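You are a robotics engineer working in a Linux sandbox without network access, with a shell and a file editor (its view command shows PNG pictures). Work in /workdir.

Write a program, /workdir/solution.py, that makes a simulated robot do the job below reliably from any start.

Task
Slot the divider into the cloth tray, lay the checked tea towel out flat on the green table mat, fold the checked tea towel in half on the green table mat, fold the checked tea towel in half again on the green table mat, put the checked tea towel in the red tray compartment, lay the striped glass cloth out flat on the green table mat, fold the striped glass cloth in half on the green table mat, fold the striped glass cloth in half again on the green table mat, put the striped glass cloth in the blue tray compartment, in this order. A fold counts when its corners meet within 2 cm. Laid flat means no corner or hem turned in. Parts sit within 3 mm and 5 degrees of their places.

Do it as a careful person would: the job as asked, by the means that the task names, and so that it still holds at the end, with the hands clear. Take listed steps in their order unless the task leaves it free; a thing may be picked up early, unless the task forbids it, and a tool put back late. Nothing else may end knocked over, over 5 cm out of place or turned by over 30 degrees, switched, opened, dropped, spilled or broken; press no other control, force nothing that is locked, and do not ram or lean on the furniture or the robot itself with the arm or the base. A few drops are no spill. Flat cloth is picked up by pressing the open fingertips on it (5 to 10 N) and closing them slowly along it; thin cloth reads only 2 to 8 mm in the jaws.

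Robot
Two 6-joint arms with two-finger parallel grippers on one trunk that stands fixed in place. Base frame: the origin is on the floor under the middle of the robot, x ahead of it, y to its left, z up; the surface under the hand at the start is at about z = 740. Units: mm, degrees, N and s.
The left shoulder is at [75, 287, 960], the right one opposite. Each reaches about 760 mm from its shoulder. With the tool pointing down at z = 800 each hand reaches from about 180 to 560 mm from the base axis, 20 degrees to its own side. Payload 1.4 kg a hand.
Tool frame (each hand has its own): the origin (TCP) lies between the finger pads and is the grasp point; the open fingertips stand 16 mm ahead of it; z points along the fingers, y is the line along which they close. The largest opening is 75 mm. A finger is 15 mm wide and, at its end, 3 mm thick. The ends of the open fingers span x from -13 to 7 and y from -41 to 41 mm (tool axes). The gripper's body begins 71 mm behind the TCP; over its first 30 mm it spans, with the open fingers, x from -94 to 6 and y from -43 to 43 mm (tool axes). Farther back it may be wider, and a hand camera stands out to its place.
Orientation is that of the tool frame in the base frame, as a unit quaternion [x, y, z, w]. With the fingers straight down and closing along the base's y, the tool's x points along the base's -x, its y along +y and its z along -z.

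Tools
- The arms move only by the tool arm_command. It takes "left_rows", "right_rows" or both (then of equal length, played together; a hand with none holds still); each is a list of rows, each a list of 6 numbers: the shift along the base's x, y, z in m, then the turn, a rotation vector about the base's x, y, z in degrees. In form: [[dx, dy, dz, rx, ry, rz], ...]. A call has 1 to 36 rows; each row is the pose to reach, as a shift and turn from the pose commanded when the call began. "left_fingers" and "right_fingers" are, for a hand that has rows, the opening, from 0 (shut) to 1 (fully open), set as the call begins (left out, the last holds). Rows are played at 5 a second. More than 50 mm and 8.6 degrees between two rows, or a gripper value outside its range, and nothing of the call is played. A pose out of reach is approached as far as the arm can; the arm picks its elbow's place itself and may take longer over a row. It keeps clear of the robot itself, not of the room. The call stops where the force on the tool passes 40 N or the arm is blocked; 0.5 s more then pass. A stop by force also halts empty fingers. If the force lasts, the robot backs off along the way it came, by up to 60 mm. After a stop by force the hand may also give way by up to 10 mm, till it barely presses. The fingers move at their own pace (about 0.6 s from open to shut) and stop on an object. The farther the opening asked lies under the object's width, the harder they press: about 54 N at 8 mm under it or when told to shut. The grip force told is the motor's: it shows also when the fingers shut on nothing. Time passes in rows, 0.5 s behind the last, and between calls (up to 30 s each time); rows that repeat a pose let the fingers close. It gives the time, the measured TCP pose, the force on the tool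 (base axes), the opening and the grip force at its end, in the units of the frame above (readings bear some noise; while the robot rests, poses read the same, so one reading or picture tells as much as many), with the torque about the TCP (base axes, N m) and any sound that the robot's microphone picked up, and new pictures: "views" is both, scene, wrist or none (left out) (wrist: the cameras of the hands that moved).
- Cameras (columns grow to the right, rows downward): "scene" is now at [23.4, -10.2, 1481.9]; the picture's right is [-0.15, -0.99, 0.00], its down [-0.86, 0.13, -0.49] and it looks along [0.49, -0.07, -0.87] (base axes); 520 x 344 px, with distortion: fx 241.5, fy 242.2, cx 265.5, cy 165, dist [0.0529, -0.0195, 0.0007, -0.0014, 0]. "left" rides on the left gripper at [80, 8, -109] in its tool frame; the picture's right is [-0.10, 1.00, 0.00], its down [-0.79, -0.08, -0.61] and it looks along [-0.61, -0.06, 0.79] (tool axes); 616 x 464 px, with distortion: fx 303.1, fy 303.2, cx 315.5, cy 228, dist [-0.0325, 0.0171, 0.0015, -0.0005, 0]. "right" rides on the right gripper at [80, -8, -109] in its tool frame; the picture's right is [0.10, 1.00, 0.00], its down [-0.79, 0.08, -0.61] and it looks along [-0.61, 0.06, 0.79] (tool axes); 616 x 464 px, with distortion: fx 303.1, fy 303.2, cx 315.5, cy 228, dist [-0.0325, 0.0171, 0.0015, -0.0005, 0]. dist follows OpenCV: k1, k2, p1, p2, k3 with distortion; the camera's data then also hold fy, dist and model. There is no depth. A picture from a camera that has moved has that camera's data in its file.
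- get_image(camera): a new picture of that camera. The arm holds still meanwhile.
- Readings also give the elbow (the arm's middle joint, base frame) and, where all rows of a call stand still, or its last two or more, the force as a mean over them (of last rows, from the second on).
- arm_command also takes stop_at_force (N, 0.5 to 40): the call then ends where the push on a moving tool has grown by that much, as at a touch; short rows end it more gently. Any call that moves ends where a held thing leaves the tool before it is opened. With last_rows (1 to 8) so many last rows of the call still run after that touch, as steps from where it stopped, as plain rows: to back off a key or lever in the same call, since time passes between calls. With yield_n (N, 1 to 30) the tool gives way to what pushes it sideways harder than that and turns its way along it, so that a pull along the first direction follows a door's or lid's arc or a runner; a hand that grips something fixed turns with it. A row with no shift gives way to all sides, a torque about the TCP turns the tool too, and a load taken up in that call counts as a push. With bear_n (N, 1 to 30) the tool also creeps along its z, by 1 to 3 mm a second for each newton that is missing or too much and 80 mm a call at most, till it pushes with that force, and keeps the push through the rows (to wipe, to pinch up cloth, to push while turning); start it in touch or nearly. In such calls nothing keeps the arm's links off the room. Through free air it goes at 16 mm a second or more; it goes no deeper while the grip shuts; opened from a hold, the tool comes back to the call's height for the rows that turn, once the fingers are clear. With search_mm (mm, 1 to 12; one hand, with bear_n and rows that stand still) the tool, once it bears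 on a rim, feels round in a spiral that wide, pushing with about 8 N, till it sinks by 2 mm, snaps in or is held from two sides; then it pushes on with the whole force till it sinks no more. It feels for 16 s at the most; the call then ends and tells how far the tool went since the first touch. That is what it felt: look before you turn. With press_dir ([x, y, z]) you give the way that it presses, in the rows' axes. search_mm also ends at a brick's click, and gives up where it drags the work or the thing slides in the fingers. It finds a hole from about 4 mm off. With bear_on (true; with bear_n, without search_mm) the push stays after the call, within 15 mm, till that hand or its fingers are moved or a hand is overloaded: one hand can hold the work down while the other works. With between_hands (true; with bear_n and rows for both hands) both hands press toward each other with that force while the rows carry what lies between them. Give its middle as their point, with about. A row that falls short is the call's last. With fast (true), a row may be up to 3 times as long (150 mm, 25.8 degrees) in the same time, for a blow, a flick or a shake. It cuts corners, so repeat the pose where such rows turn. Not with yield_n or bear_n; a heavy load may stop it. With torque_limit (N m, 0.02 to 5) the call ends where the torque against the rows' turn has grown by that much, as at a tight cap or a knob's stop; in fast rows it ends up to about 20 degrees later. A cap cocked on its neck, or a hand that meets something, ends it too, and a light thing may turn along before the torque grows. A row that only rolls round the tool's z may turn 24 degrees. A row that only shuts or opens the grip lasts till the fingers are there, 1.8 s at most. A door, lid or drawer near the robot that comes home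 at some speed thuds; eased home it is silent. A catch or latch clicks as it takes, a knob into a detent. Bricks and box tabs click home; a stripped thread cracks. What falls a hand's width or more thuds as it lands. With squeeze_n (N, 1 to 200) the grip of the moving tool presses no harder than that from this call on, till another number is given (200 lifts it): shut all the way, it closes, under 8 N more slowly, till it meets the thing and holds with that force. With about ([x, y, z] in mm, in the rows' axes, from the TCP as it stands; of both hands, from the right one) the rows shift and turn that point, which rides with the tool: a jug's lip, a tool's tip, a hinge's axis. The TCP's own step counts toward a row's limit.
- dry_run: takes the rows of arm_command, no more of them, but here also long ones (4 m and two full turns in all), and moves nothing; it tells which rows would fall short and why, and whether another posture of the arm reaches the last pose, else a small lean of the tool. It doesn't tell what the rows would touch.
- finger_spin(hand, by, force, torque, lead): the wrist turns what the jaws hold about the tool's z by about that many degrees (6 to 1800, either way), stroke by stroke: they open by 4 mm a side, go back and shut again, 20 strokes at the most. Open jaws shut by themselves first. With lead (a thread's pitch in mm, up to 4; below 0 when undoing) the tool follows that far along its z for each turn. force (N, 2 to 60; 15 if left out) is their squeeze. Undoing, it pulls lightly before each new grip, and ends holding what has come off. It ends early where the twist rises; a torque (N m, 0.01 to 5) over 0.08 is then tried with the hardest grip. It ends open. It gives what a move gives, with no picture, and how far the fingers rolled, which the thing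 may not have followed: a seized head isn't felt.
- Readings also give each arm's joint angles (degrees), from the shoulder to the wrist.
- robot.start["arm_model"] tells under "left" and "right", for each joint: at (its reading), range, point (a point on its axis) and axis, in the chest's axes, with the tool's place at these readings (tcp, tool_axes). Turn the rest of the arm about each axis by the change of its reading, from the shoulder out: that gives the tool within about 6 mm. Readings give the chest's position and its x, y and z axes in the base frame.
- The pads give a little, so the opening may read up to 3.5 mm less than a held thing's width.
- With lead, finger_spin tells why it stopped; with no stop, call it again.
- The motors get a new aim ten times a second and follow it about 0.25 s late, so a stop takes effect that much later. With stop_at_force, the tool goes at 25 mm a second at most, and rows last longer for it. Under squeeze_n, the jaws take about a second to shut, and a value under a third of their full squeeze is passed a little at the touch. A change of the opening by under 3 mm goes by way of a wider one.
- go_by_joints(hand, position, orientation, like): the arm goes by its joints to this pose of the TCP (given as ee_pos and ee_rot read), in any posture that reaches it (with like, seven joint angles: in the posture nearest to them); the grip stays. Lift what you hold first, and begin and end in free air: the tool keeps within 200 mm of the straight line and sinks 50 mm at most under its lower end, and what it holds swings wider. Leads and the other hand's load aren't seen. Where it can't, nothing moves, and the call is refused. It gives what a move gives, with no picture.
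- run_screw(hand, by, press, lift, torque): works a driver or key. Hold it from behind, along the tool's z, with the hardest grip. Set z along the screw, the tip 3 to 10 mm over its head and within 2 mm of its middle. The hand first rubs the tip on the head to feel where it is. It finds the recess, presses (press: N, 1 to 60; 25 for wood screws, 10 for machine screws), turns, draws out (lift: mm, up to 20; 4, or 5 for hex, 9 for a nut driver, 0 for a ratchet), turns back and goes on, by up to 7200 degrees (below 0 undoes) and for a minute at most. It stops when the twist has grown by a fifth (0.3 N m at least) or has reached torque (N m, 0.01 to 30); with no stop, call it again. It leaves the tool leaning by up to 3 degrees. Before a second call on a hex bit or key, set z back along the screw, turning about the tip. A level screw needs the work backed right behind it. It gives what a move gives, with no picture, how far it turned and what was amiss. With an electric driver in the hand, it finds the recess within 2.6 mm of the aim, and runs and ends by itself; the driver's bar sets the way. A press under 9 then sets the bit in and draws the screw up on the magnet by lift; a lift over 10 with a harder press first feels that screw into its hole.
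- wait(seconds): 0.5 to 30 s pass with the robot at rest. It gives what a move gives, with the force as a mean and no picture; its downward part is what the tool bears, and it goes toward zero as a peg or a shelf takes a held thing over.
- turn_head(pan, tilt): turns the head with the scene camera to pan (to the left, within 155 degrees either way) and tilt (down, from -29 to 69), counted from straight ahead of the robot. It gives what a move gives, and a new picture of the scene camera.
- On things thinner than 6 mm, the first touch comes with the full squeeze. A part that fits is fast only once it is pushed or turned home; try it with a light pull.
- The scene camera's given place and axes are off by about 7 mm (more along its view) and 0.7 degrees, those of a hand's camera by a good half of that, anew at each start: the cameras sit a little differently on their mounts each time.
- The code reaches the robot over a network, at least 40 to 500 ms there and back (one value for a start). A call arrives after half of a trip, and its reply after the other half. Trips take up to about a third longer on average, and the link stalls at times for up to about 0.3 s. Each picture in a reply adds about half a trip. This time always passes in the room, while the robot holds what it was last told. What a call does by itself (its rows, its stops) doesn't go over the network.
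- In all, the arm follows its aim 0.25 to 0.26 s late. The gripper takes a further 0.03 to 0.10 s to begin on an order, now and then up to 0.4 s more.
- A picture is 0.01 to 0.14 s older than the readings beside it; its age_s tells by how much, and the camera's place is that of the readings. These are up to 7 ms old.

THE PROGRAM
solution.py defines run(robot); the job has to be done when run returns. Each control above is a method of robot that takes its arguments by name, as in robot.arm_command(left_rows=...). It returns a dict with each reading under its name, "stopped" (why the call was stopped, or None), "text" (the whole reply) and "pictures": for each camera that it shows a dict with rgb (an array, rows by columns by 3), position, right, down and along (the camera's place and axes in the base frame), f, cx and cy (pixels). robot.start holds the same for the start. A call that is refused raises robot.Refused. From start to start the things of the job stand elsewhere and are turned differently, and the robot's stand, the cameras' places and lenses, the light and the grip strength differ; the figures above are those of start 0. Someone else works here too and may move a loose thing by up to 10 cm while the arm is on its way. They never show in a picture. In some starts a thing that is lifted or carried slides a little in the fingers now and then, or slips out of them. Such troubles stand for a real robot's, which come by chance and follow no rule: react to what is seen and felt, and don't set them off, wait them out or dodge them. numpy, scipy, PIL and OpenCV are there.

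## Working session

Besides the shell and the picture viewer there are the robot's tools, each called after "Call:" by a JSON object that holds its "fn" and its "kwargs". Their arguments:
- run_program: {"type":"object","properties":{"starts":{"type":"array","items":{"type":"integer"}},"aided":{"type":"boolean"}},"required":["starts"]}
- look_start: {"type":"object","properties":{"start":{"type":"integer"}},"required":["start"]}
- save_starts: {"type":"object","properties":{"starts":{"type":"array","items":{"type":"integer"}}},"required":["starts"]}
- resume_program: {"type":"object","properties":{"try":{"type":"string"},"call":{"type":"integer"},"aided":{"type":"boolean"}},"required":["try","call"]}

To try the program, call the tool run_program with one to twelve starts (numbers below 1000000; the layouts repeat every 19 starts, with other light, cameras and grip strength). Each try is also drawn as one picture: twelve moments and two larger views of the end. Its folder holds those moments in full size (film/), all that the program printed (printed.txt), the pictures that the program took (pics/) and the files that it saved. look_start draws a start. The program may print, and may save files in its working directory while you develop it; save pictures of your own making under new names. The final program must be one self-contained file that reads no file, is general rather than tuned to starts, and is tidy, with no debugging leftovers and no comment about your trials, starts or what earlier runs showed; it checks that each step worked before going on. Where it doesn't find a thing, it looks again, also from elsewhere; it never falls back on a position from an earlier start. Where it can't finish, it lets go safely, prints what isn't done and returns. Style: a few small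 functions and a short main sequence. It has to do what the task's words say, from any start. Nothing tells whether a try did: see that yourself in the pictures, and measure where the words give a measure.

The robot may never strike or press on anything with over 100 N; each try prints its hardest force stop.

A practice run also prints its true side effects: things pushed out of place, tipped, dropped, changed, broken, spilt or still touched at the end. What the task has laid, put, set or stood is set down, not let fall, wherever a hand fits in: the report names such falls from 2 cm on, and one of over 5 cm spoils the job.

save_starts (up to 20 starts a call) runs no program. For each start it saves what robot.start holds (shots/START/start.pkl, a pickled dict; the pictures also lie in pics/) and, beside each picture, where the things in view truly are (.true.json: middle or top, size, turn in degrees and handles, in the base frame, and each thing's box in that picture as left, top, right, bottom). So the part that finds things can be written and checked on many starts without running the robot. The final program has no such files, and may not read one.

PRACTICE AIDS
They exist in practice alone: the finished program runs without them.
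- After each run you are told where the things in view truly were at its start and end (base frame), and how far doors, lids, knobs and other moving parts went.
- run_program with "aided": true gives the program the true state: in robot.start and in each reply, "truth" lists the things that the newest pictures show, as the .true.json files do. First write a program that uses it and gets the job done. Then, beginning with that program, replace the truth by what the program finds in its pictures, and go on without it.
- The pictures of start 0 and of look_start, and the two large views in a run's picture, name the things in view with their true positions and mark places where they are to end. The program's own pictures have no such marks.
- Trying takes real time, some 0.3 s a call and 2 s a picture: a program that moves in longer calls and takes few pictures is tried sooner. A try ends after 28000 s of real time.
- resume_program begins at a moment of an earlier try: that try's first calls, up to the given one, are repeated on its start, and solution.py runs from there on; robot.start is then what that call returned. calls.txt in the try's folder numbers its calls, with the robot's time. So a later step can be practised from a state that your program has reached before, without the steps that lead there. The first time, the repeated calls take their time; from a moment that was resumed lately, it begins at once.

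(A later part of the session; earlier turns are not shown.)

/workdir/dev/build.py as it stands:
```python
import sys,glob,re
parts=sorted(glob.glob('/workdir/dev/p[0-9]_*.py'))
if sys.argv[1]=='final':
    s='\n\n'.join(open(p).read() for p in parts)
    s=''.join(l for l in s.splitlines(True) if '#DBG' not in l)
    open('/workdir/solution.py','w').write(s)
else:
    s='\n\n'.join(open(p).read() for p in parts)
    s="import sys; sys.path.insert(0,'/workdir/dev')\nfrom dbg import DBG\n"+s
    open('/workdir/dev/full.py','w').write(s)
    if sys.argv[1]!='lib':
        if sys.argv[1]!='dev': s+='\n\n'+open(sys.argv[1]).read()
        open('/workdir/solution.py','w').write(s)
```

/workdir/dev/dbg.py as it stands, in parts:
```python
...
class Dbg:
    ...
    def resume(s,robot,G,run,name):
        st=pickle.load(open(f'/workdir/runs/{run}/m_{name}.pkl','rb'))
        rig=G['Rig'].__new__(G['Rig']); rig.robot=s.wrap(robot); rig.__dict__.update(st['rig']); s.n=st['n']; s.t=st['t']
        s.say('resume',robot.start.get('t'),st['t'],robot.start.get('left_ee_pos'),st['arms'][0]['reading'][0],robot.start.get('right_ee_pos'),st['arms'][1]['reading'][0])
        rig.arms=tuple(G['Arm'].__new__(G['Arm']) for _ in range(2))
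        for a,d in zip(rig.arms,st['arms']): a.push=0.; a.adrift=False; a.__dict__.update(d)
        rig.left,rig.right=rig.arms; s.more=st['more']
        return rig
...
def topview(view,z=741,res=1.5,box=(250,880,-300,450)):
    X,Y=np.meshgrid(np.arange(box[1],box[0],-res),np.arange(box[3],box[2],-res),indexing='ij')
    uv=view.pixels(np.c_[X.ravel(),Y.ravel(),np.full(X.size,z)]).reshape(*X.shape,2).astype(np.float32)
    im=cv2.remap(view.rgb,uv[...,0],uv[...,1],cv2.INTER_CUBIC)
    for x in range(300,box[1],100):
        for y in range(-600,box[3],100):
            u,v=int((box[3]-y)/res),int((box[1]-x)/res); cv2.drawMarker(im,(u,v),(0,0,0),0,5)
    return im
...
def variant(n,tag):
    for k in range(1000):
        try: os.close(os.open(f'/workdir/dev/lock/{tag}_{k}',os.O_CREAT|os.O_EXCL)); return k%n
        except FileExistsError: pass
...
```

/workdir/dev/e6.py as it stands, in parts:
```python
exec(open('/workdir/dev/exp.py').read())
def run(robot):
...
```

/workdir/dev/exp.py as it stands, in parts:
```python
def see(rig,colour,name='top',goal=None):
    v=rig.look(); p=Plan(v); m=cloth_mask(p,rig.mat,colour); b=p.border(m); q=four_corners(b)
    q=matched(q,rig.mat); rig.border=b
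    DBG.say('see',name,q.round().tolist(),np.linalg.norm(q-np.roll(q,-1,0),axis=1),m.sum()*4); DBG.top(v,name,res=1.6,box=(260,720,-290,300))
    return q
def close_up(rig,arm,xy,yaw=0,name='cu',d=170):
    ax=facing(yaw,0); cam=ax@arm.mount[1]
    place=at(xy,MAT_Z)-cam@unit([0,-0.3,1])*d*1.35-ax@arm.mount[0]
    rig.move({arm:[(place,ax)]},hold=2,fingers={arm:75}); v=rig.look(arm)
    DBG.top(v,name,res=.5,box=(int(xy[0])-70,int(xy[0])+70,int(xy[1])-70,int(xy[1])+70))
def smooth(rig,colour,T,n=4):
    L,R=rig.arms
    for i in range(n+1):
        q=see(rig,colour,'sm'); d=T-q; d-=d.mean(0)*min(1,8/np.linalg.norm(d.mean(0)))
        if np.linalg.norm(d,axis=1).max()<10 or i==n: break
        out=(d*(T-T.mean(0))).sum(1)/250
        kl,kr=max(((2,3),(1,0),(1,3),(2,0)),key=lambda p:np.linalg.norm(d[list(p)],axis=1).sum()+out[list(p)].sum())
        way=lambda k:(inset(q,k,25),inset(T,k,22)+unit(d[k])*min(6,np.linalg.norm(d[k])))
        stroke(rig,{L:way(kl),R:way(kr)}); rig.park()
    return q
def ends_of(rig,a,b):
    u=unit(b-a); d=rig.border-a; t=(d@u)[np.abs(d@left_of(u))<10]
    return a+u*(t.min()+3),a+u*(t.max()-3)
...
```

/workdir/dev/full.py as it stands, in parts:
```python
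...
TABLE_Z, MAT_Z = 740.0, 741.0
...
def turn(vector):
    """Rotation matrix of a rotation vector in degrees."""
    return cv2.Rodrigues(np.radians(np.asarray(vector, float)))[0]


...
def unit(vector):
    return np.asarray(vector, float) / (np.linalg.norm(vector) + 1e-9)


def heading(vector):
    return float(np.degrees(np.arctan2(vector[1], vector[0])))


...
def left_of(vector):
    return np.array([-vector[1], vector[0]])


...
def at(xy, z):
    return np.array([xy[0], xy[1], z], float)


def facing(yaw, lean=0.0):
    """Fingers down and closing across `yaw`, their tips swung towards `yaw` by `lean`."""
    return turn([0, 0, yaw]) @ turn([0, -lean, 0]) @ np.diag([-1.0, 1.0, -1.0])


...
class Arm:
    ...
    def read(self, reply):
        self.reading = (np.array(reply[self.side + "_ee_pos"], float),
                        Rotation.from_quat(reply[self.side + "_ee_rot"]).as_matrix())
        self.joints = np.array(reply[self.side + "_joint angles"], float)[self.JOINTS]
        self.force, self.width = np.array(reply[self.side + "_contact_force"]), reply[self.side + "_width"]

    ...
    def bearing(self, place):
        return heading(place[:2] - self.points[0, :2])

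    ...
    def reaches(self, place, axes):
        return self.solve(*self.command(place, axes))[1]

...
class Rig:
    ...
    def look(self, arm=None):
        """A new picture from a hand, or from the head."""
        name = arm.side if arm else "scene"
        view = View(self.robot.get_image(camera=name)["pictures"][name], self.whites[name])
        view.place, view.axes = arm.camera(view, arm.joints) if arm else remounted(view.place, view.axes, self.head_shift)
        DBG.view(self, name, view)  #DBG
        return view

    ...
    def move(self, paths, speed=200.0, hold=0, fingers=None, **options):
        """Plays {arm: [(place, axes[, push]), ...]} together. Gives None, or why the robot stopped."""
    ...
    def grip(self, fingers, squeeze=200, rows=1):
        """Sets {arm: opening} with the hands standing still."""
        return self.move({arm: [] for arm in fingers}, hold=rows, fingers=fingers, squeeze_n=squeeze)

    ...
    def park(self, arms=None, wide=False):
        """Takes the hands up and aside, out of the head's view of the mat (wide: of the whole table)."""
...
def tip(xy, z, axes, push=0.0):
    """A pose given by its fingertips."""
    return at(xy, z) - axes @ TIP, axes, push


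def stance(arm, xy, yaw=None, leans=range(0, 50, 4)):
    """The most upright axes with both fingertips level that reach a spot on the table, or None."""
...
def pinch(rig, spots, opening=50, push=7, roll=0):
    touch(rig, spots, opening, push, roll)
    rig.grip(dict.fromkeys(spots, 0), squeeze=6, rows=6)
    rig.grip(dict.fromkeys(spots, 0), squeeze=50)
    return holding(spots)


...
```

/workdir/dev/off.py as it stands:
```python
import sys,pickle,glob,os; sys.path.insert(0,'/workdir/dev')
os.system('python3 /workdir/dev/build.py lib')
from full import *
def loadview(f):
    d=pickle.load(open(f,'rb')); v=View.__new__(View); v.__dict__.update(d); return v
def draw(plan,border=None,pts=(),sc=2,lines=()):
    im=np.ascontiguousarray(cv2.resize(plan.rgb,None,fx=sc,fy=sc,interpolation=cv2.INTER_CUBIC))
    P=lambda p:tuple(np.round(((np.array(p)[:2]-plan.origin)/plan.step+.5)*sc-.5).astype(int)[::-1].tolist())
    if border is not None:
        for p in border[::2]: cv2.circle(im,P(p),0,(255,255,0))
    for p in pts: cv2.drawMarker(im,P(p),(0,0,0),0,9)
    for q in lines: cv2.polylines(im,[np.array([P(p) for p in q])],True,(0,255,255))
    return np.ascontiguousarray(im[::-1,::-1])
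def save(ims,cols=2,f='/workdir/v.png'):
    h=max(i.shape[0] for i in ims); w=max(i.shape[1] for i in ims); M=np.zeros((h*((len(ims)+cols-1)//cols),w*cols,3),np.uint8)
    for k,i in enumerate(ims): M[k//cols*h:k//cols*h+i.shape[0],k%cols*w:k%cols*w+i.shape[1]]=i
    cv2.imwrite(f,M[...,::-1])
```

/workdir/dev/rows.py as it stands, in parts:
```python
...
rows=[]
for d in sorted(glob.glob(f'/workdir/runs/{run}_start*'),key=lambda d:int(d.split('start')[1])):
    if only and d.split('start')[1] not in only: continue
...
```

View /workdir/v.png

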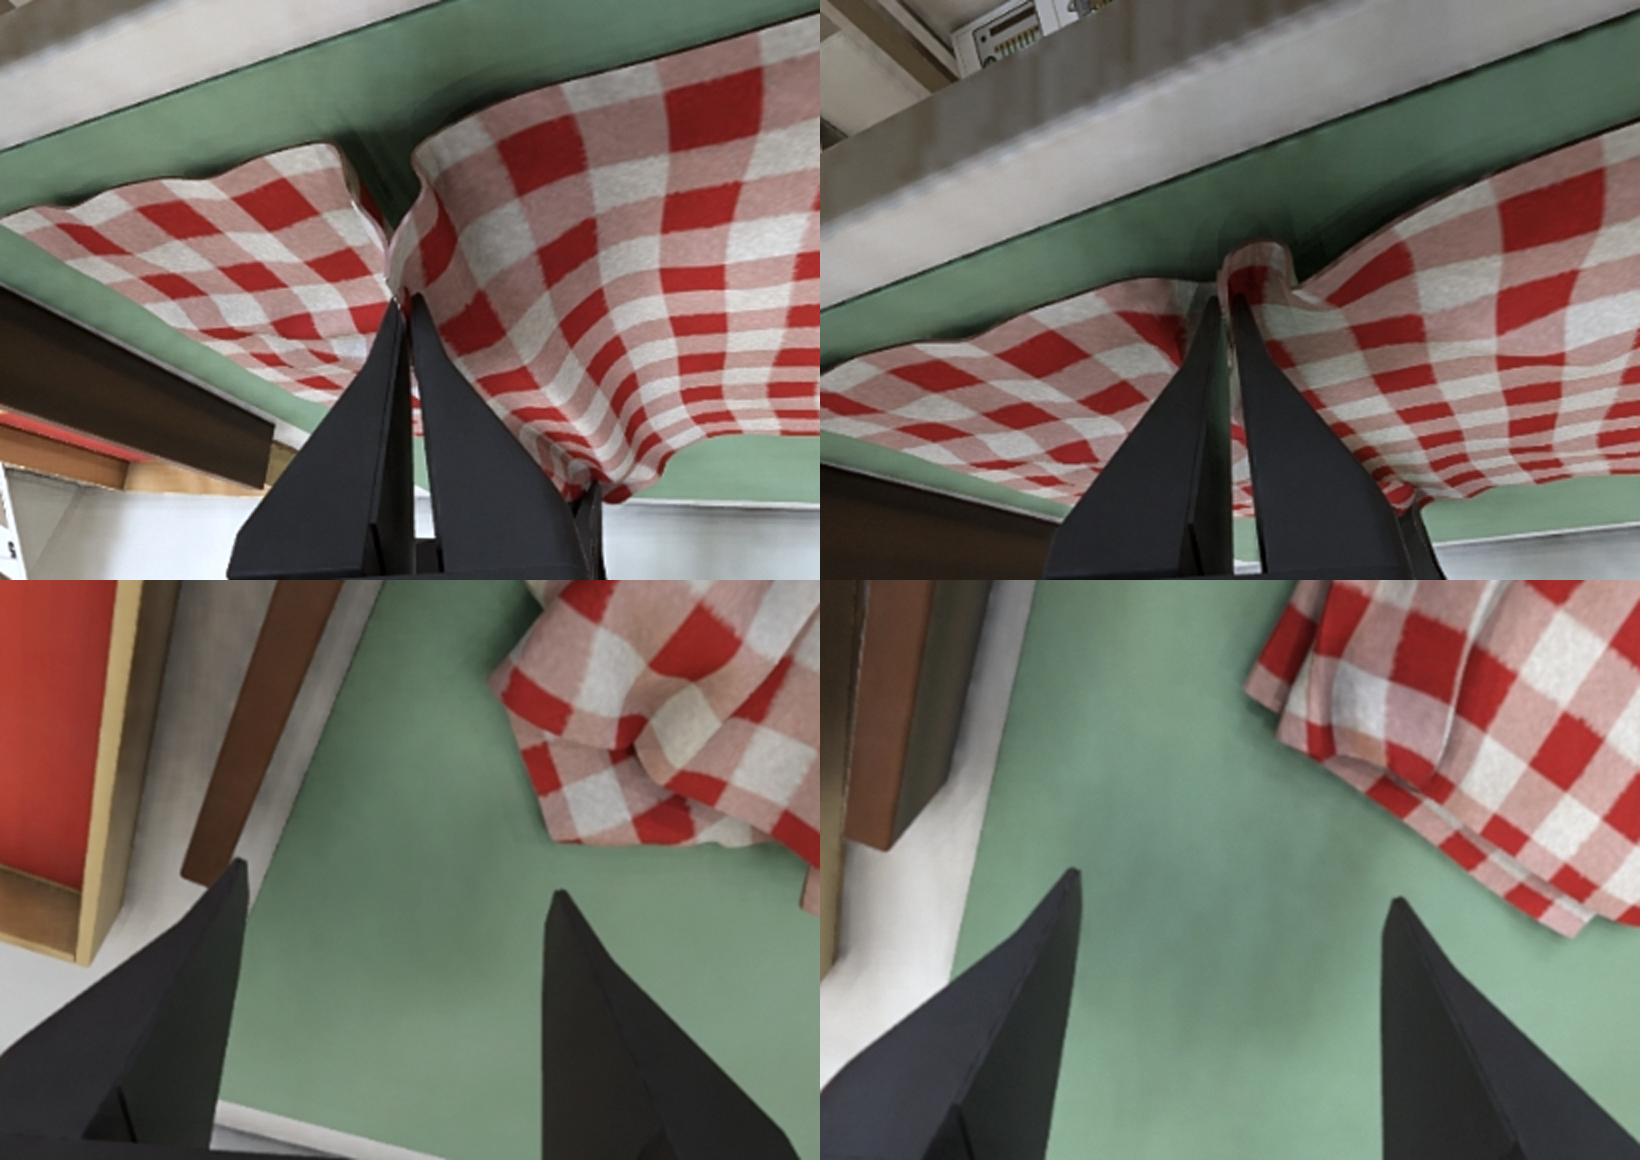

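```bash
cd /workdir; python3 - <<'E'
s=open('dev/exp.py').read()
a=s.index('def close_up'); b=s.index('def smooth')
s=s[:a]+'''def cu_pose(arm,xy,yaw,d=200):
    for lean in range(-10,60,4):
        ax=facing(yaw,lean); cam=ax@arm.mount[1]
        place=at(xy,MAT_Z)-cam@unit([0,-0.36,1])*d-ax@arm.mount[0]
        if arm.reaches(place,ax): break
    return place,ax
def close_ups(rig,jobs,name='cu',r=55):
    rig.move({a:[cu_pose(a,xy,a.bearing(xy))] for a,xy in jobs.items()},hold=2,fingers={a:75 for a in jobs})
    for a,xy in jobs.items(): DBG.top(rig.look(a),name+a.side[0],res=.5,z=743,box=(int(xy[0])-r,int(xy[0])+r,int(xy[1])-r,int(xy[1])+r))
'''+s[b:]
open('dev/exp.py','w').write(s)
E
cat > dev/e7.py <<'E'
exec(open('/workdir/dev/exp.py').read())
def midfold(rig,q,opening,along,off=0):
    L,R=rig.arms; a,b=ends_of(rig,(q[1]+q[2])/2,(q[0]+q[3])/2); u=unit(b-a); lay=-left_of(u); y=heading(u); half=150
    ins=40 if along else 26
    spots={L:(a+ins*u+off*lay,facing(y+90 if along else y,0)),R:(b-ins*u+off*lay,facing(y+90 if along else y+180,0))}
    if along: spots={h:(xy-10*unit(ax[:2,0])*-1,ax) for h,(xy,ax) in spots.items()}
    def carry(*steps,**o): rig.move({h:[tip(xy+ahead*lay-h.sign*sp*u,MAT_Z+z,ax) for ahead,z,sp in steps] for h,(xy,ax) in spots.items()},**o)
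    if pinch(rig,spots,opening,8):
        back=-.45*half; s=-opening/2 if along else 0
        carry((0,40,2+s),(0,half+5,2+s),(back,half+5,2+s),speed=100,hold=3)
        carry((back+.13*half,.86*half,2+s),(back+.8*half,.23*half,2+s),(back+1.05*half,9,2+s),(back+1.15*half,4,s),speed=80,hold=1)
        rig.grip({L:16,R:16} if not along else {L:opening,R:opening})
        carry((back+1.15*half+35,5,0),(back+1.15*half+40,40,0),speed=60)
def cornerfold(rig,q,opening,yaw,ins):
    L,R=rig.arms; lay=unit(q[2]+q[3]-q[0]-q[1]); ks={L:(1,2),R:(0,3)}
    def pt(k,a,b): return q[k]+unit(q[{0:3,3:0,1:2,2:1}[k]]-q[k])*a+unit(q[k^1]-q[k])*b
    spots={h:(pt(k,*ins),stance(h,pt(k,*ins),-h.sign*yaw,range(8,50,4))) for h,(k,t) in ks.items()}
    if pinch(rig,spots,opening,8):
        def P(h,s,z):
            xy,ax=spots[h]; e=pt(ks[h][1],ins[0]+8,ins[1]+opening/2*np.cos(np.radians(yaw)))
            return tip(xy+(e-xy)*s,MAT_Z+z,turn([0,-s*(30+np.degrees(np.arcsin(ax[0,2])))*-1*-1,0]).T@ax if False else turn([0,-s*(-25-np.degrees(np.arcsin(ax[0,2]))),0])@ax)
        rig.move({h:[P(h,s,z) for s,z in((0,25),(.2,80),(.5,100),(.8,65),(1,25),(1,7))] for h in ks},speed=100,hold=2)
        rig.look(L); rig.grip({L:opening,R:opening})
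        rig.move({h:[P(h,1.15,10),P(h,1.17,50)] for h in ks},speed=60)
def run(robot):
    V=DBG.variant(99,'b')
    rig=DBG.resume(robot,globals(),'020_start1','flat'); DBG.watch=''; L,R=rig.arms; DBG.say('VARIANT',V)
    q=see(rig,'red')
    [lambda:midfold(rig,q,50,0),lambda:midfold(rig,q,38,0),lambda:midfold(rig,q,64,0),lambda:midfold(rig,q,50,1),
     lambda:cornerfold(rig,q,50,0,(10,35)),lambda:cornerfold(rig,q,50,45,(22,22))][V]()
    rig.park(); q=see(rig,'red','half')
    close_ups(rig,{L:q[1],R:q[0]} if V<4 else {L:q[2],R:q[3]})
E
python3 dev/build.py dev/e7.py
python3 - <<'E'
s=open('/workdir/dev/rows.py').read()
s=s.replace("for d in sorted(glob.glob(f'/workdir/runs/{run}_start*'),key=lambda d:int(d.split('start')[1])):","lo,hi=(run.split('-')*2)[:2]\nfor d in sorted([d for d in glob.glob('/workdir/runs/*_start*') if lo<=os.path.basename(d)[:3]<=hi],key=lambda d:(os.path.basename(d)[:3],int(d.split('start')[1]))):")
open('/workdir/dev/rows.py','w').write(s)
E
```

```text
(no output)
```

Call:
{"fn": "resume_program", "kwargs": {"try": "020_start1", "call": 92}}

```text
start 1: the program ran to its end; ended at 217 s after 15 calls; force stops 0; side effects: none; picture: runs/022_start1/film.png
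truly, at the start (base frame, mm): cloth tray middle [502.0, -422.0, 760.0], turned -91.0 degrees; tray divider middle [465.0, -266.0, 766.0], turned -3.0 degrees; checked tea towel middle [607.0, 301.0, 754.0]; green table mat top [575.0, -30.0, 741.0], turned -90.0 degrees; red tray compartment top [600.0, -423.0, 746.0], turned -91.0 degrees; striped glass cloth middle [398.0, 305.0, 750.0]; blue tray compartment top [404.0, -420.0, 746.0], turned -91.0 degrees
truly, at the end (base frame, mm): cloth tray middle [502.0, -422.0, 760.0], turned -91.0 degrees; tray divider middle [465.0, -266.0, 766.0], turned -3.0 degrees; checked tea towel middle [404.0, -29.0, 744.0]; green table mat top [575.0, -30.0, 741.0], turned -90.0 degrees; striped glass cloth middle [399.0, 298.0, 749.0]
```

Call:
{"fn": "resume_program", "kwargs": {"try": "020_start1", "call": 92}}

```text
start 1: the program ran to its end; ended at 212 s after 15 calls; force stops 0; side effects: none; picture: runs/023_start1/film.png
truly, at the start (base frame, mm): cloth tray middle [502.0, -422.0, 760.0], turned -91.0 degrees; tray divider middle [465.0, -266.0, 766.0], turned -3.0 degrees; checked tea towel middle [607.0, 301.0, 754.0]; green table mat top [575.0, -30.0, 741.0], turned -90.0 degrees; red tray compartment top [600.0, -423.0, 746.0], turned -91.0 degrees; striped glass cloth middle [398.0, 305.0, 750.0]; blue tray compartment top [404.0, -420.0, 746.0], turned -91.0 degrees
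truly, at the end (base frame, mm): cloth tray middle [502.0, -422.0, 760.0], turned -91.0 degrees; tray divider middle [465.0, -266.0, 766.0], turned -3.0 degrees; checked tea towel middle [412.0, -34.0, 744.0]; green table mat top [575.0, -30.0, 741.0], turned -90.0 degrees; red tray compartment top [600.0, -423.0, 746.0], turned -91.0 degrees; striped glass cloth middle [399.0, 298.0, 749.0]; shortbread box middle [505.0, -660.0, 756.0], turned 3.0 degrees
```

Call:
{"fn": "resume_program", "kwargs": {"try": "020_start1", "call": 92}}

```text
start 1: the program ran to its end; ended at 218 s after 15 calls; force stops 0; side effects: none; picture: runs/024_start1/film.png
truly, at the start (base frame, mm): cloth tray middle [502.0, -422.0, 760.0], turned -91.0 degrees; tray divider middle [465.0, -266.0, 766.0], turned -3.0 degrees; checked tea towel middle [607.0, 301.0, 754.0]; green table mat top [575.0, -30.0, 741.0], turned -90.0 degrees; red tray compartment top [600.0, -423.0, 746.0], turned -91.0 degrees; striped glass cloth middle [398.0, 305.0, 750.0]; blue tray compartment top [404.0, -420.0, 746.0], turned -91.0 degrees
truly, at the end (base frame, mm): cloth tray middle [502.0, -422.0, 760.0], turned -91.0 degrees; tray divider middle [465.0, -266.0, 766.0], turned -3.0 degrees; checked tea towel middle [384.0, -34.0, 744.0]; green table mat top [575.0, -30.0, 741.0], turned -90.0 degrees; red tray compartment top [600.0, -423.0, 746.0], turned -91.0 degrees; striped glass cloth middle [400.0, 297.0, 749.0]; shortbread box middle [505.0, -660.0, 756.0], turned 3.0 degrees
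```

Call:
{"fn": "resume_program", "kwargs": {"try": "020_start1", "call": 92}}

```text
start 1: the program ran to its end; ended at 214 s after 15 calls; force stops 0; side effects: none; picture: runs/025_start1/film.png
truly, at the start (base frame, mm): cloth tray middle [502.0, -422.0, 760.0], turned -91.0 degrees; tray divider middle [465.0, -266.0, 766.0], turned -3.0 degrees; checked tea towel middle [607.0, 301.0, 754.0]; green table mat top [575.0, -30.0, 741.0], turned -90.0 degrees; red tray compartment top [600.0, -423.0, 746.0], turned -91.0 degrees; striped glass cloth middle [398.0, 305.0, 750.0]; blue tray compartment top [404.0, -420.0, 746.0], turned -91.0 degrees
truly, at the end (base frame, mm): cloth tray middle [502.0, -422.0, 760.0], turned -91.0 degrees; tray divider middle [465.0, -266.0, 766.0], turned -3.0 degrees; checked tea towel middle [367.0, -33.0, 748.0]; green table mat top [575.0, -30.0, 741.0], turned -90.0 degrees; red tray compartment top [600.0, -423.0, 746.0], turned -91.0 degrees; striped glass cloth middle [399.0, 297.0, 749.0]; shortbread box middle [505.0, -660.0, 756.0], turned 3.0 degrees; lemon curd jar middle [385.0, -660.0, 766.0], turned -90.0 degrees
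```

Call:
{"fn": "resume_program", "kwargs": {"try": "020_start1", "call": 92}}

```text
start 1: the program ran to its end; ended at 208 s after 15 calls; force stops 0; side effects: none; picture: runs/026_start1/film.png
truly, at the start (base frame, mm): cloth tray middle [502.0, -422.0, 760.0], turned -91.0 degrees; tray divider middle [465.0, -266.0, 766.0], turned -3.0 degrees; checked tea towel middle [607.0, 301.0, 754.0]; green table mat top [575.0, -30.0, 741.0], turned -90.0 degrees; red tray compartment top [600.0, -423.0, 746.0], turned -91.0 degrees; striped glass cloth middle [398.0, 305.0, 750.0]; blue tray compartment top [404.0, -420.0, 746.0], turned -91.0 degrees
truly, at the end (base frame, mm): cloth tray middle [502.0, -422.0, 760.0], turned -91.0 degrees; tray divider middle [465.0, -266.0, 766.0], turned -3.0 degrees; checked tea towel middle [337.0, -43.0, 748.0]; green table mat top [575.0, -30.0, 741.0], turned -90.0 degrees; striped glass cloth middle [399.0, 298.0, 749.0]; blue tray compartment top [404.0, -420.0, 746.0], turned -91.0 degrees
```

Call:
{"fn": "resume_program", "kwargs": {"try": "020_start1", "call": 92}}

```text
start 1: the program ran to its end; ended at 207 s after 15 calls; force stops 0; side effects: none; picture: runs/027_start1/film.png
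truly, at the start (base frame, mm): cloth tray middle [502.0, -422.0, 760.0], turned -91.0 degrees; tray divider middle [465.0, -266.0, 766.0], turned -3.0 degrees; checked tea towel middle [607.0, 301.0, 754.0]; green table mat top [575.0, -30.0, 741.0], turned -90.0 degrees; red tray compartment top [600.0, -423.0, 746.0], turned -91.0 degrees; striped glass cloth middle [398.0, 305.0, 750.0]; blue tray compartment top [404.0, -420.0, 746.0], turned -91.0 degrees
truly, at the end (base frame, mm): cloth tray middle [502.0, -422.0, 760.0], turned -91.0 degrees; tray divider middle [465.0, -266.0, 766.0], turned -3.0 degrees; checked tea towel middle [352.0, -34.0, 746.0]; green table mat top [575.0, -30.0, 741.0], turned -90.0 degrees; striped glass cloth middle [399.0, 298.0, 749.0]; blue tray compartment top [404.0, -420.0, 746.0], turned -91.0 degrees
```

```bash
cd /workdir; ls runs | tail -6; PER=2 python3 dev/rows.py 022-027 'half|cu' 1.0; grep -h "see half\|fold.grip\|  ! " runs/02[2-7]*/log.txt | cut -c1-170
```

```text
022_start1
023_start1
024_start1
025_start1
026_start1
027_start1
(1618, 864)
[101 204s]   . midfold.grip |l [370.7 126.9 761.9] e[ 2.  -1.4  0.9] Fz1 w16.4 t0.7 |r [ 356.3 -209.9  762.2] e[2.1 0.  1.2] Fz0 w15.9 t-0.3 
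[104 211s] see half [[488.0, -218.0], [476.0, 168.0], [321.0, 155.0], [333.0, -242.0]] [386.2 156.  397.  156.5] 63304
[101 199s]   . midfold.grip |l [370.2 128.4 760.8] e[ 1.5  0.1 -0.2] Fz2 w16.2 t0.6 |r [ 356.6 -210.3  762.3] e[ 2.4 -0.4  1.3] Fz0 w15.7 t-0.2 
[104 206s] see half [[490.0, -228.0], [494.0, 166.0], [337.0, 160.0], [333.0, -244.0]] [394.  157.3 404.8 158.3] 63488
[101 205s]   . midfold.grip |l [371.  128.5 760.7] e[ 2.3  0.2 -0.3] Fz0 w16.2 t0.8 |r [ 355.8 -210.3  761. ] e[ 1.6 -0.3  0. ] Fz-0 w16.1 t-0.4 
[104 212s] see half [[452.0, -232.0], [478.0, 158.0], [316.0, 154.0], [302.0, -241.0]] [390.9 162.  395.4 150.3] 63300
[101 203s]   . midfold.grip |l [365.6  96.  761.5] e[ 1.3 -0.4  0.5] Fz1 w49.5 t-0.4 |r [ 352.6 -178.1  760.8] e[ 0.  -0.3 -0.2] Fz-0 w50.1 t0.2 
[104 208s] see half [[463.0, -240.0], [494.0, 162.0], [302.0, 158.0], [302.0, -229.0]] [403.3 191.7 387.7 161.3] 69860
[101 197s]   . cornerfold.grip |l [348.6  93.8 763.5] e[-2.3  1.2  4. ] Fz2 w50.0 t0.1 |r [ 342.  -184.3  762.7] e[ 1.2 -1.3  3.1] Fz1 w50.0 t-0.1 
[104 203s] see half [[380.0, -242.0], [412.0, 140.0], [305.0, 151.0], [258.0, -194.0]] [383.3 107.5 348.1 131.1] 50656
[101 196s]   . cornerfold.grip |l [359.6 106.  773.4] e[-2.5 -7.3 12.3] Fz4 w49.5 t-28.5 |r [ 344.6 -199.7  770.7] e[-5.9  1.3  9.8] Fz2 w50.1 t23.6 
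[104 202s] see half [[420.0, -250.0], [434.0, 144.0], [300.0, 142.0], [293.0, -204.0]] [394.3 134.  346.3 134.5] 53792
```

View /workdir/v.png

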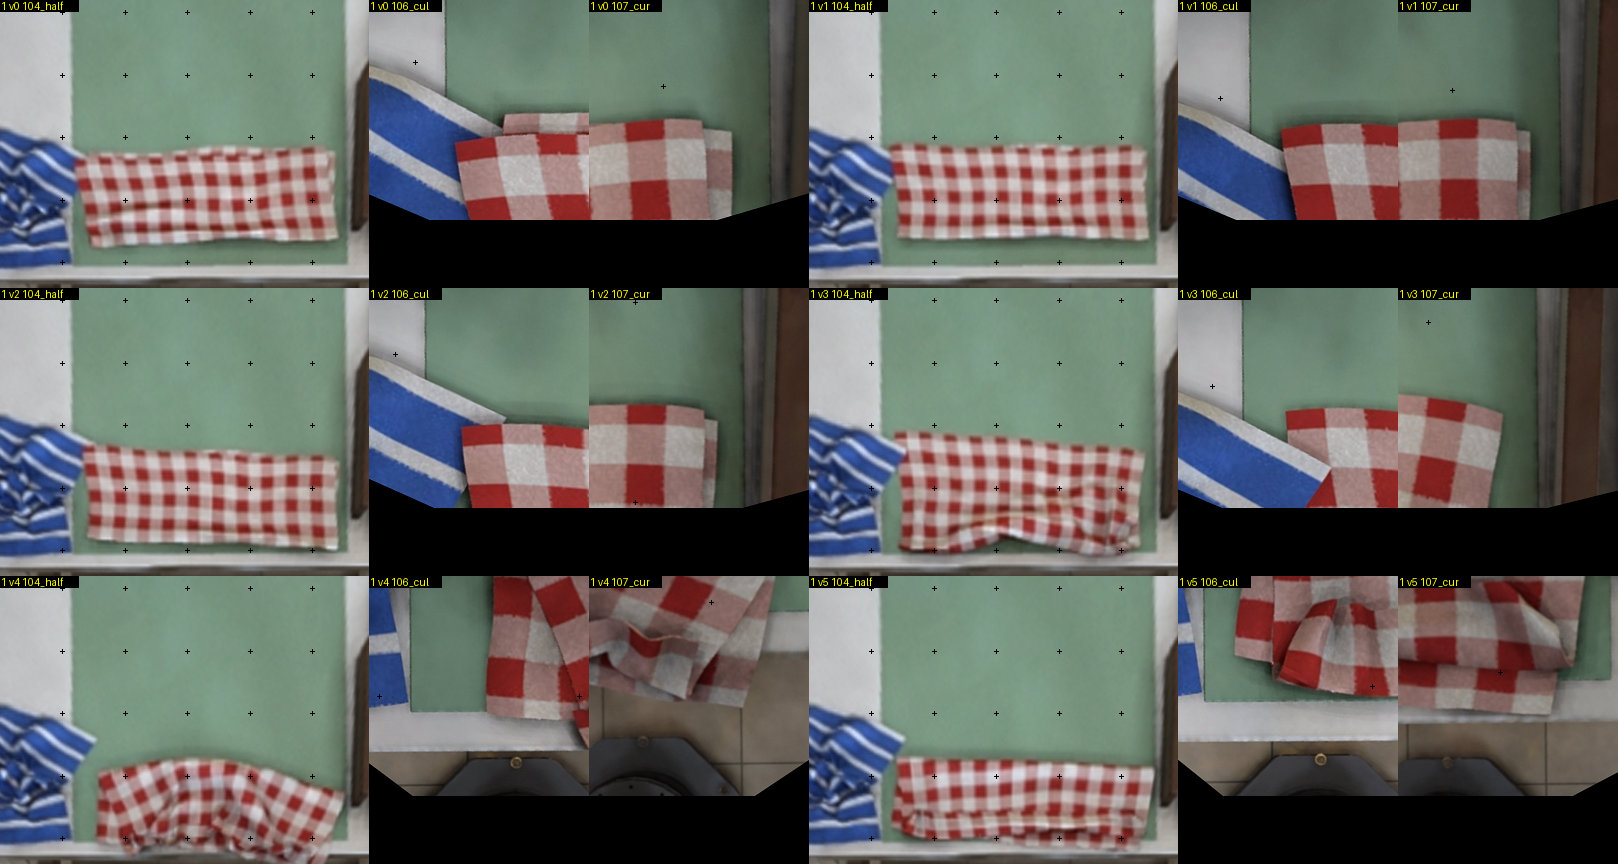

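```bash
cd /workdir; grep -h "see top\|touch\|pinch\|carry" runs/02[2-4]*/log.txt | cut -c1-150 | cut -d' ' -f2-; cat > /tmp/t.py <<'E'
exec(open('/workdir/dev/off.py').read())
from dbg import topview
ims=[]
for d in ('017_start20','017_start21','017_start28'):
    fs=sorted(glob.glob(f'/workdir/runs/{d}/v_*scene.pkl'))
    ims+=[topview(loadview(f),res=1.5,box=(260,760,100,470)) for f in (fs[0],fs[-1])]; print(fs[0][-16:],fs[-1][-16:])
ims+=[topview(loadview(sorted(glob.glob('/workdir/runs/022_start1/v_*scene.pkl'))[0]),res=1.5,box=(260,760,-280,250))]
import numpy as np
cv2.imwrite('/workdir/v.png',np.hstack(ims)[...,::-1])
E
python3 /tmp/t.py
```

```text
179s] see top [[608.0, -248.0], [628.0, 161.0], [322.0, 152.0], [308.0, -243.0]] [409.4 306.1 394.9 300.5] 122488
178s]   . touch |l [474.9 124.4 784.2] e[1.3 0.6 2.2] Fz0 w50.3 t0.2 |r [ 460.2 -213.3  782.5] e[1.1 1.1 0.5] Fz1 w49.8 t-0.1 
180s]   . touch |l [473.3 124.3 766.9] e[-0.3  0.5  1.9] Fz0 w50.3 t0.0 |r [ 460.  -214.   766.6] e[0.9 0.5 1.6] Fz1 w49.8 t-0.1 
182s]   . touch |l [471.7 123.9 758.7] e[-2.2  0.6 -0.3] Fz8 w50.3 t-0.4 |r [ 455.  -214.5  757.5] e[-3.2  0.4 -1.5] Fz8 w49.8 t0.7 
187s]   . pinch.grip |l [472.7 124.8 758.9] e[-1.2  1.5 -0.1] Fz8 w2.3 t-0.1 |r [ 455.7 -215.1  757.3] e[-2.6 -0.2 -1.7] Fz7 w2.7 t0.2 
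189s]   . pinch.grip |l [472.7 124.8 759. ] e[-1.2  1.5  0. ] Fz8 w2.3 t-0.1 |r [ 455.6 -215.   757.3] e[-2.6 -0.  -1.7] Fz6 w1.7 t0.2 
193s]   . carry |l [540.2 122.4 913.4] e[-0.9 -0.6  1.4] Fz1 w2.3 t10.8 |r [ 525.7 -218.   913.5] e[-0.7  1.3  1.5] Fz-1 w1.7 t-0.1 
198s]   . carry |l [372.  127.2 761.7] e[ 3.3 -1.1  0.7] Fz0 w2.3 t0.7 |r [ 359.  -209.2  761.9] e[4.8 0.7 0.9] Fz0 w1.7 t-0.7 
206s]   . carry |l [327.6 131.  795. ] e[-1.1  1.  -2. ] Fz-2 w16.0 t-0.3 |r [ 313.4 -208.9  795.2] e[-0.8 -0.6 -1.8] Fz-4 w15.9 t0.4 
179s] see top [[608.0, -248.0], [628.0, 161.0], [322.0, 152.0], [308.0, -243.0]] [409.4 306.1 394.9 300.5] 122488
178s]   . touch |l [474.6 123.7 784.2] e[ 1.  -0.1  2.2] Fz0 w38.3 t0.2 |r [ 460.3 -213.6  782.8] e[1.2 0.9 0.8] Fz2 w37.8 t-0.2 
180s]   . touch |l [474.3 123.6 768.4] e[ 0.7 -0.3  3.4] Fz1 w38.3 t0.2 |r [ 460.  -213.6  767.1] e[0.9 0.8 2.1] Fz0 w37.8 t-0.2 
182s]   . touch |l [470.9 123.7 759. ] e[-2.  -0.4  0. ] Fz9 w38.3 t-0.5 |r [ 454.5 -215.   757.5] e[-3.8  0.3 -1.5] Fz7 w37.8 t0.7 
186s]   . pinch.grip |l [470.8 124.8 758.9] e[-2.1  0.7 -0.1] Fz8 w2.1 t-0.5 |r [ 454.7 -215.   757.5] e[-3.5  0.3 -1.5] Fz8 w2.5 t0.4 
188s]   . pinch.grip |l [470.8 124.8 758.9] e[-2.1  0.7 -0.1] Fz8 w2.1 t-0.5 |r [ 454.7 -215.2  757.5] e[-3.5  0.1 -1.5] Fz8 w1.7 t0.4 
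193s]   . carry |l [540.8 121.8 911.1] e[-0.3 -1.1 -0.9] Fz-2 w2.1 t10.9 |r [ 525.3 -218.7  911.5] e[-1.2  0.7 -0.5] Fz2 w1.7 t0.2 
198s]   . carry |l [372.5 127.9 761.6] e[ 3.8 -0.4  0.6] Fz0 w2.1 t0.7 |r [ 358.4 -209.7  761.9] e[4.2 0.2 0.9] Fz2 w1.7 t-0.8 
201s]   . carry |l [327.4 131.6 795.2] e[-1.4  1.6 -1.8] Fz-4 w16.2 t-0.3 |r [ 313.2 -208.1  795.1] e[-1.   0.1 -1.9] Fz-1 w15.7 t0.2 
179s] see top [[608.0, -248.0], [628.0, 161.0], [322.0, 152.0], [308.0, -243.0]] [409.4 306.1 394.9 300.5] 122488
178s]   . touch |l [474.6 123.8 783.6] e[ 1.  -0.   1.6] Fz1 w64.1 t0.3 |r [ 460.5 -213.1  782.8] e[1.4 1.4 0.8] Fz2 w63.7 t-0.1 
180s]   . touch |l [474.3 123.9 768.2] e[0.7 0.1 3.2] Fz1 w64.1 t0.3 |r [ 459.9 -213.4  767. ] e[0.8 1.  2. ] Fz1 w63.7 t-0.1 
182s]   . touch |l [471.3 124.4 758.9] e[-1.6  0.7 -0.1] Fz8 w64.1 t-0.4 |r [ 454.3 -214.9  757.6] e[-4.1  0.6 -1.4] Fz7 w63.9 t0.7 
188s]   . pinch.grip |l [471.2 125.2 758.9] e[-1.7  1.5 -0.1] Fz8 w2.8 t-0.5 |r [ 455.4 -215.2  757.3] e[-2.9  0.3 -1.7] Fz8 w2.5 t0.4 
190s]   . pinch.grip |l [471.5 125.8 758.8] e[-1.4  2.1 -0.2] Fz8 w2.2 t-0.4 |r [ 455.3 -215.3  757.3] e[-3.   0.2 -1.7] Fz7 w2.1 t0.4 
194s]   . carry |l [540.2 121.9 911.3] e[-0.9 -1.  -0.7] Fz0 w2.2 t10.8 |r [ 526.  -218.8  913.7] e[-0.4  0.6  1.7] Fz0 w2.1 t-0.3 
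199s]   . carry |l [372.6 128.7 761.5] e[3.9 0.4 0.5] Fz0 w2.2 t0.8 |r [ 357.8 -209.3  761.8] e[3.5 0.7 0.8] Fz1 w2.1 t-0.6 
208s]   . carry |l [327.  131.7 794.4] e[-1.7  1.7 -2.6] Fz-1 w16.2 t-0.2 |r [ 313.2 -207.8  795.5] e[-1.   0.4 -1.5] Fz-1 w16.1 t0.3 
/v_029_scene.pkl /v_030_scene.pkl
/v_029_scene.pkl /v_030_scene.pkl
/v_029_scene.pkl /v_055_scene.pkl
```

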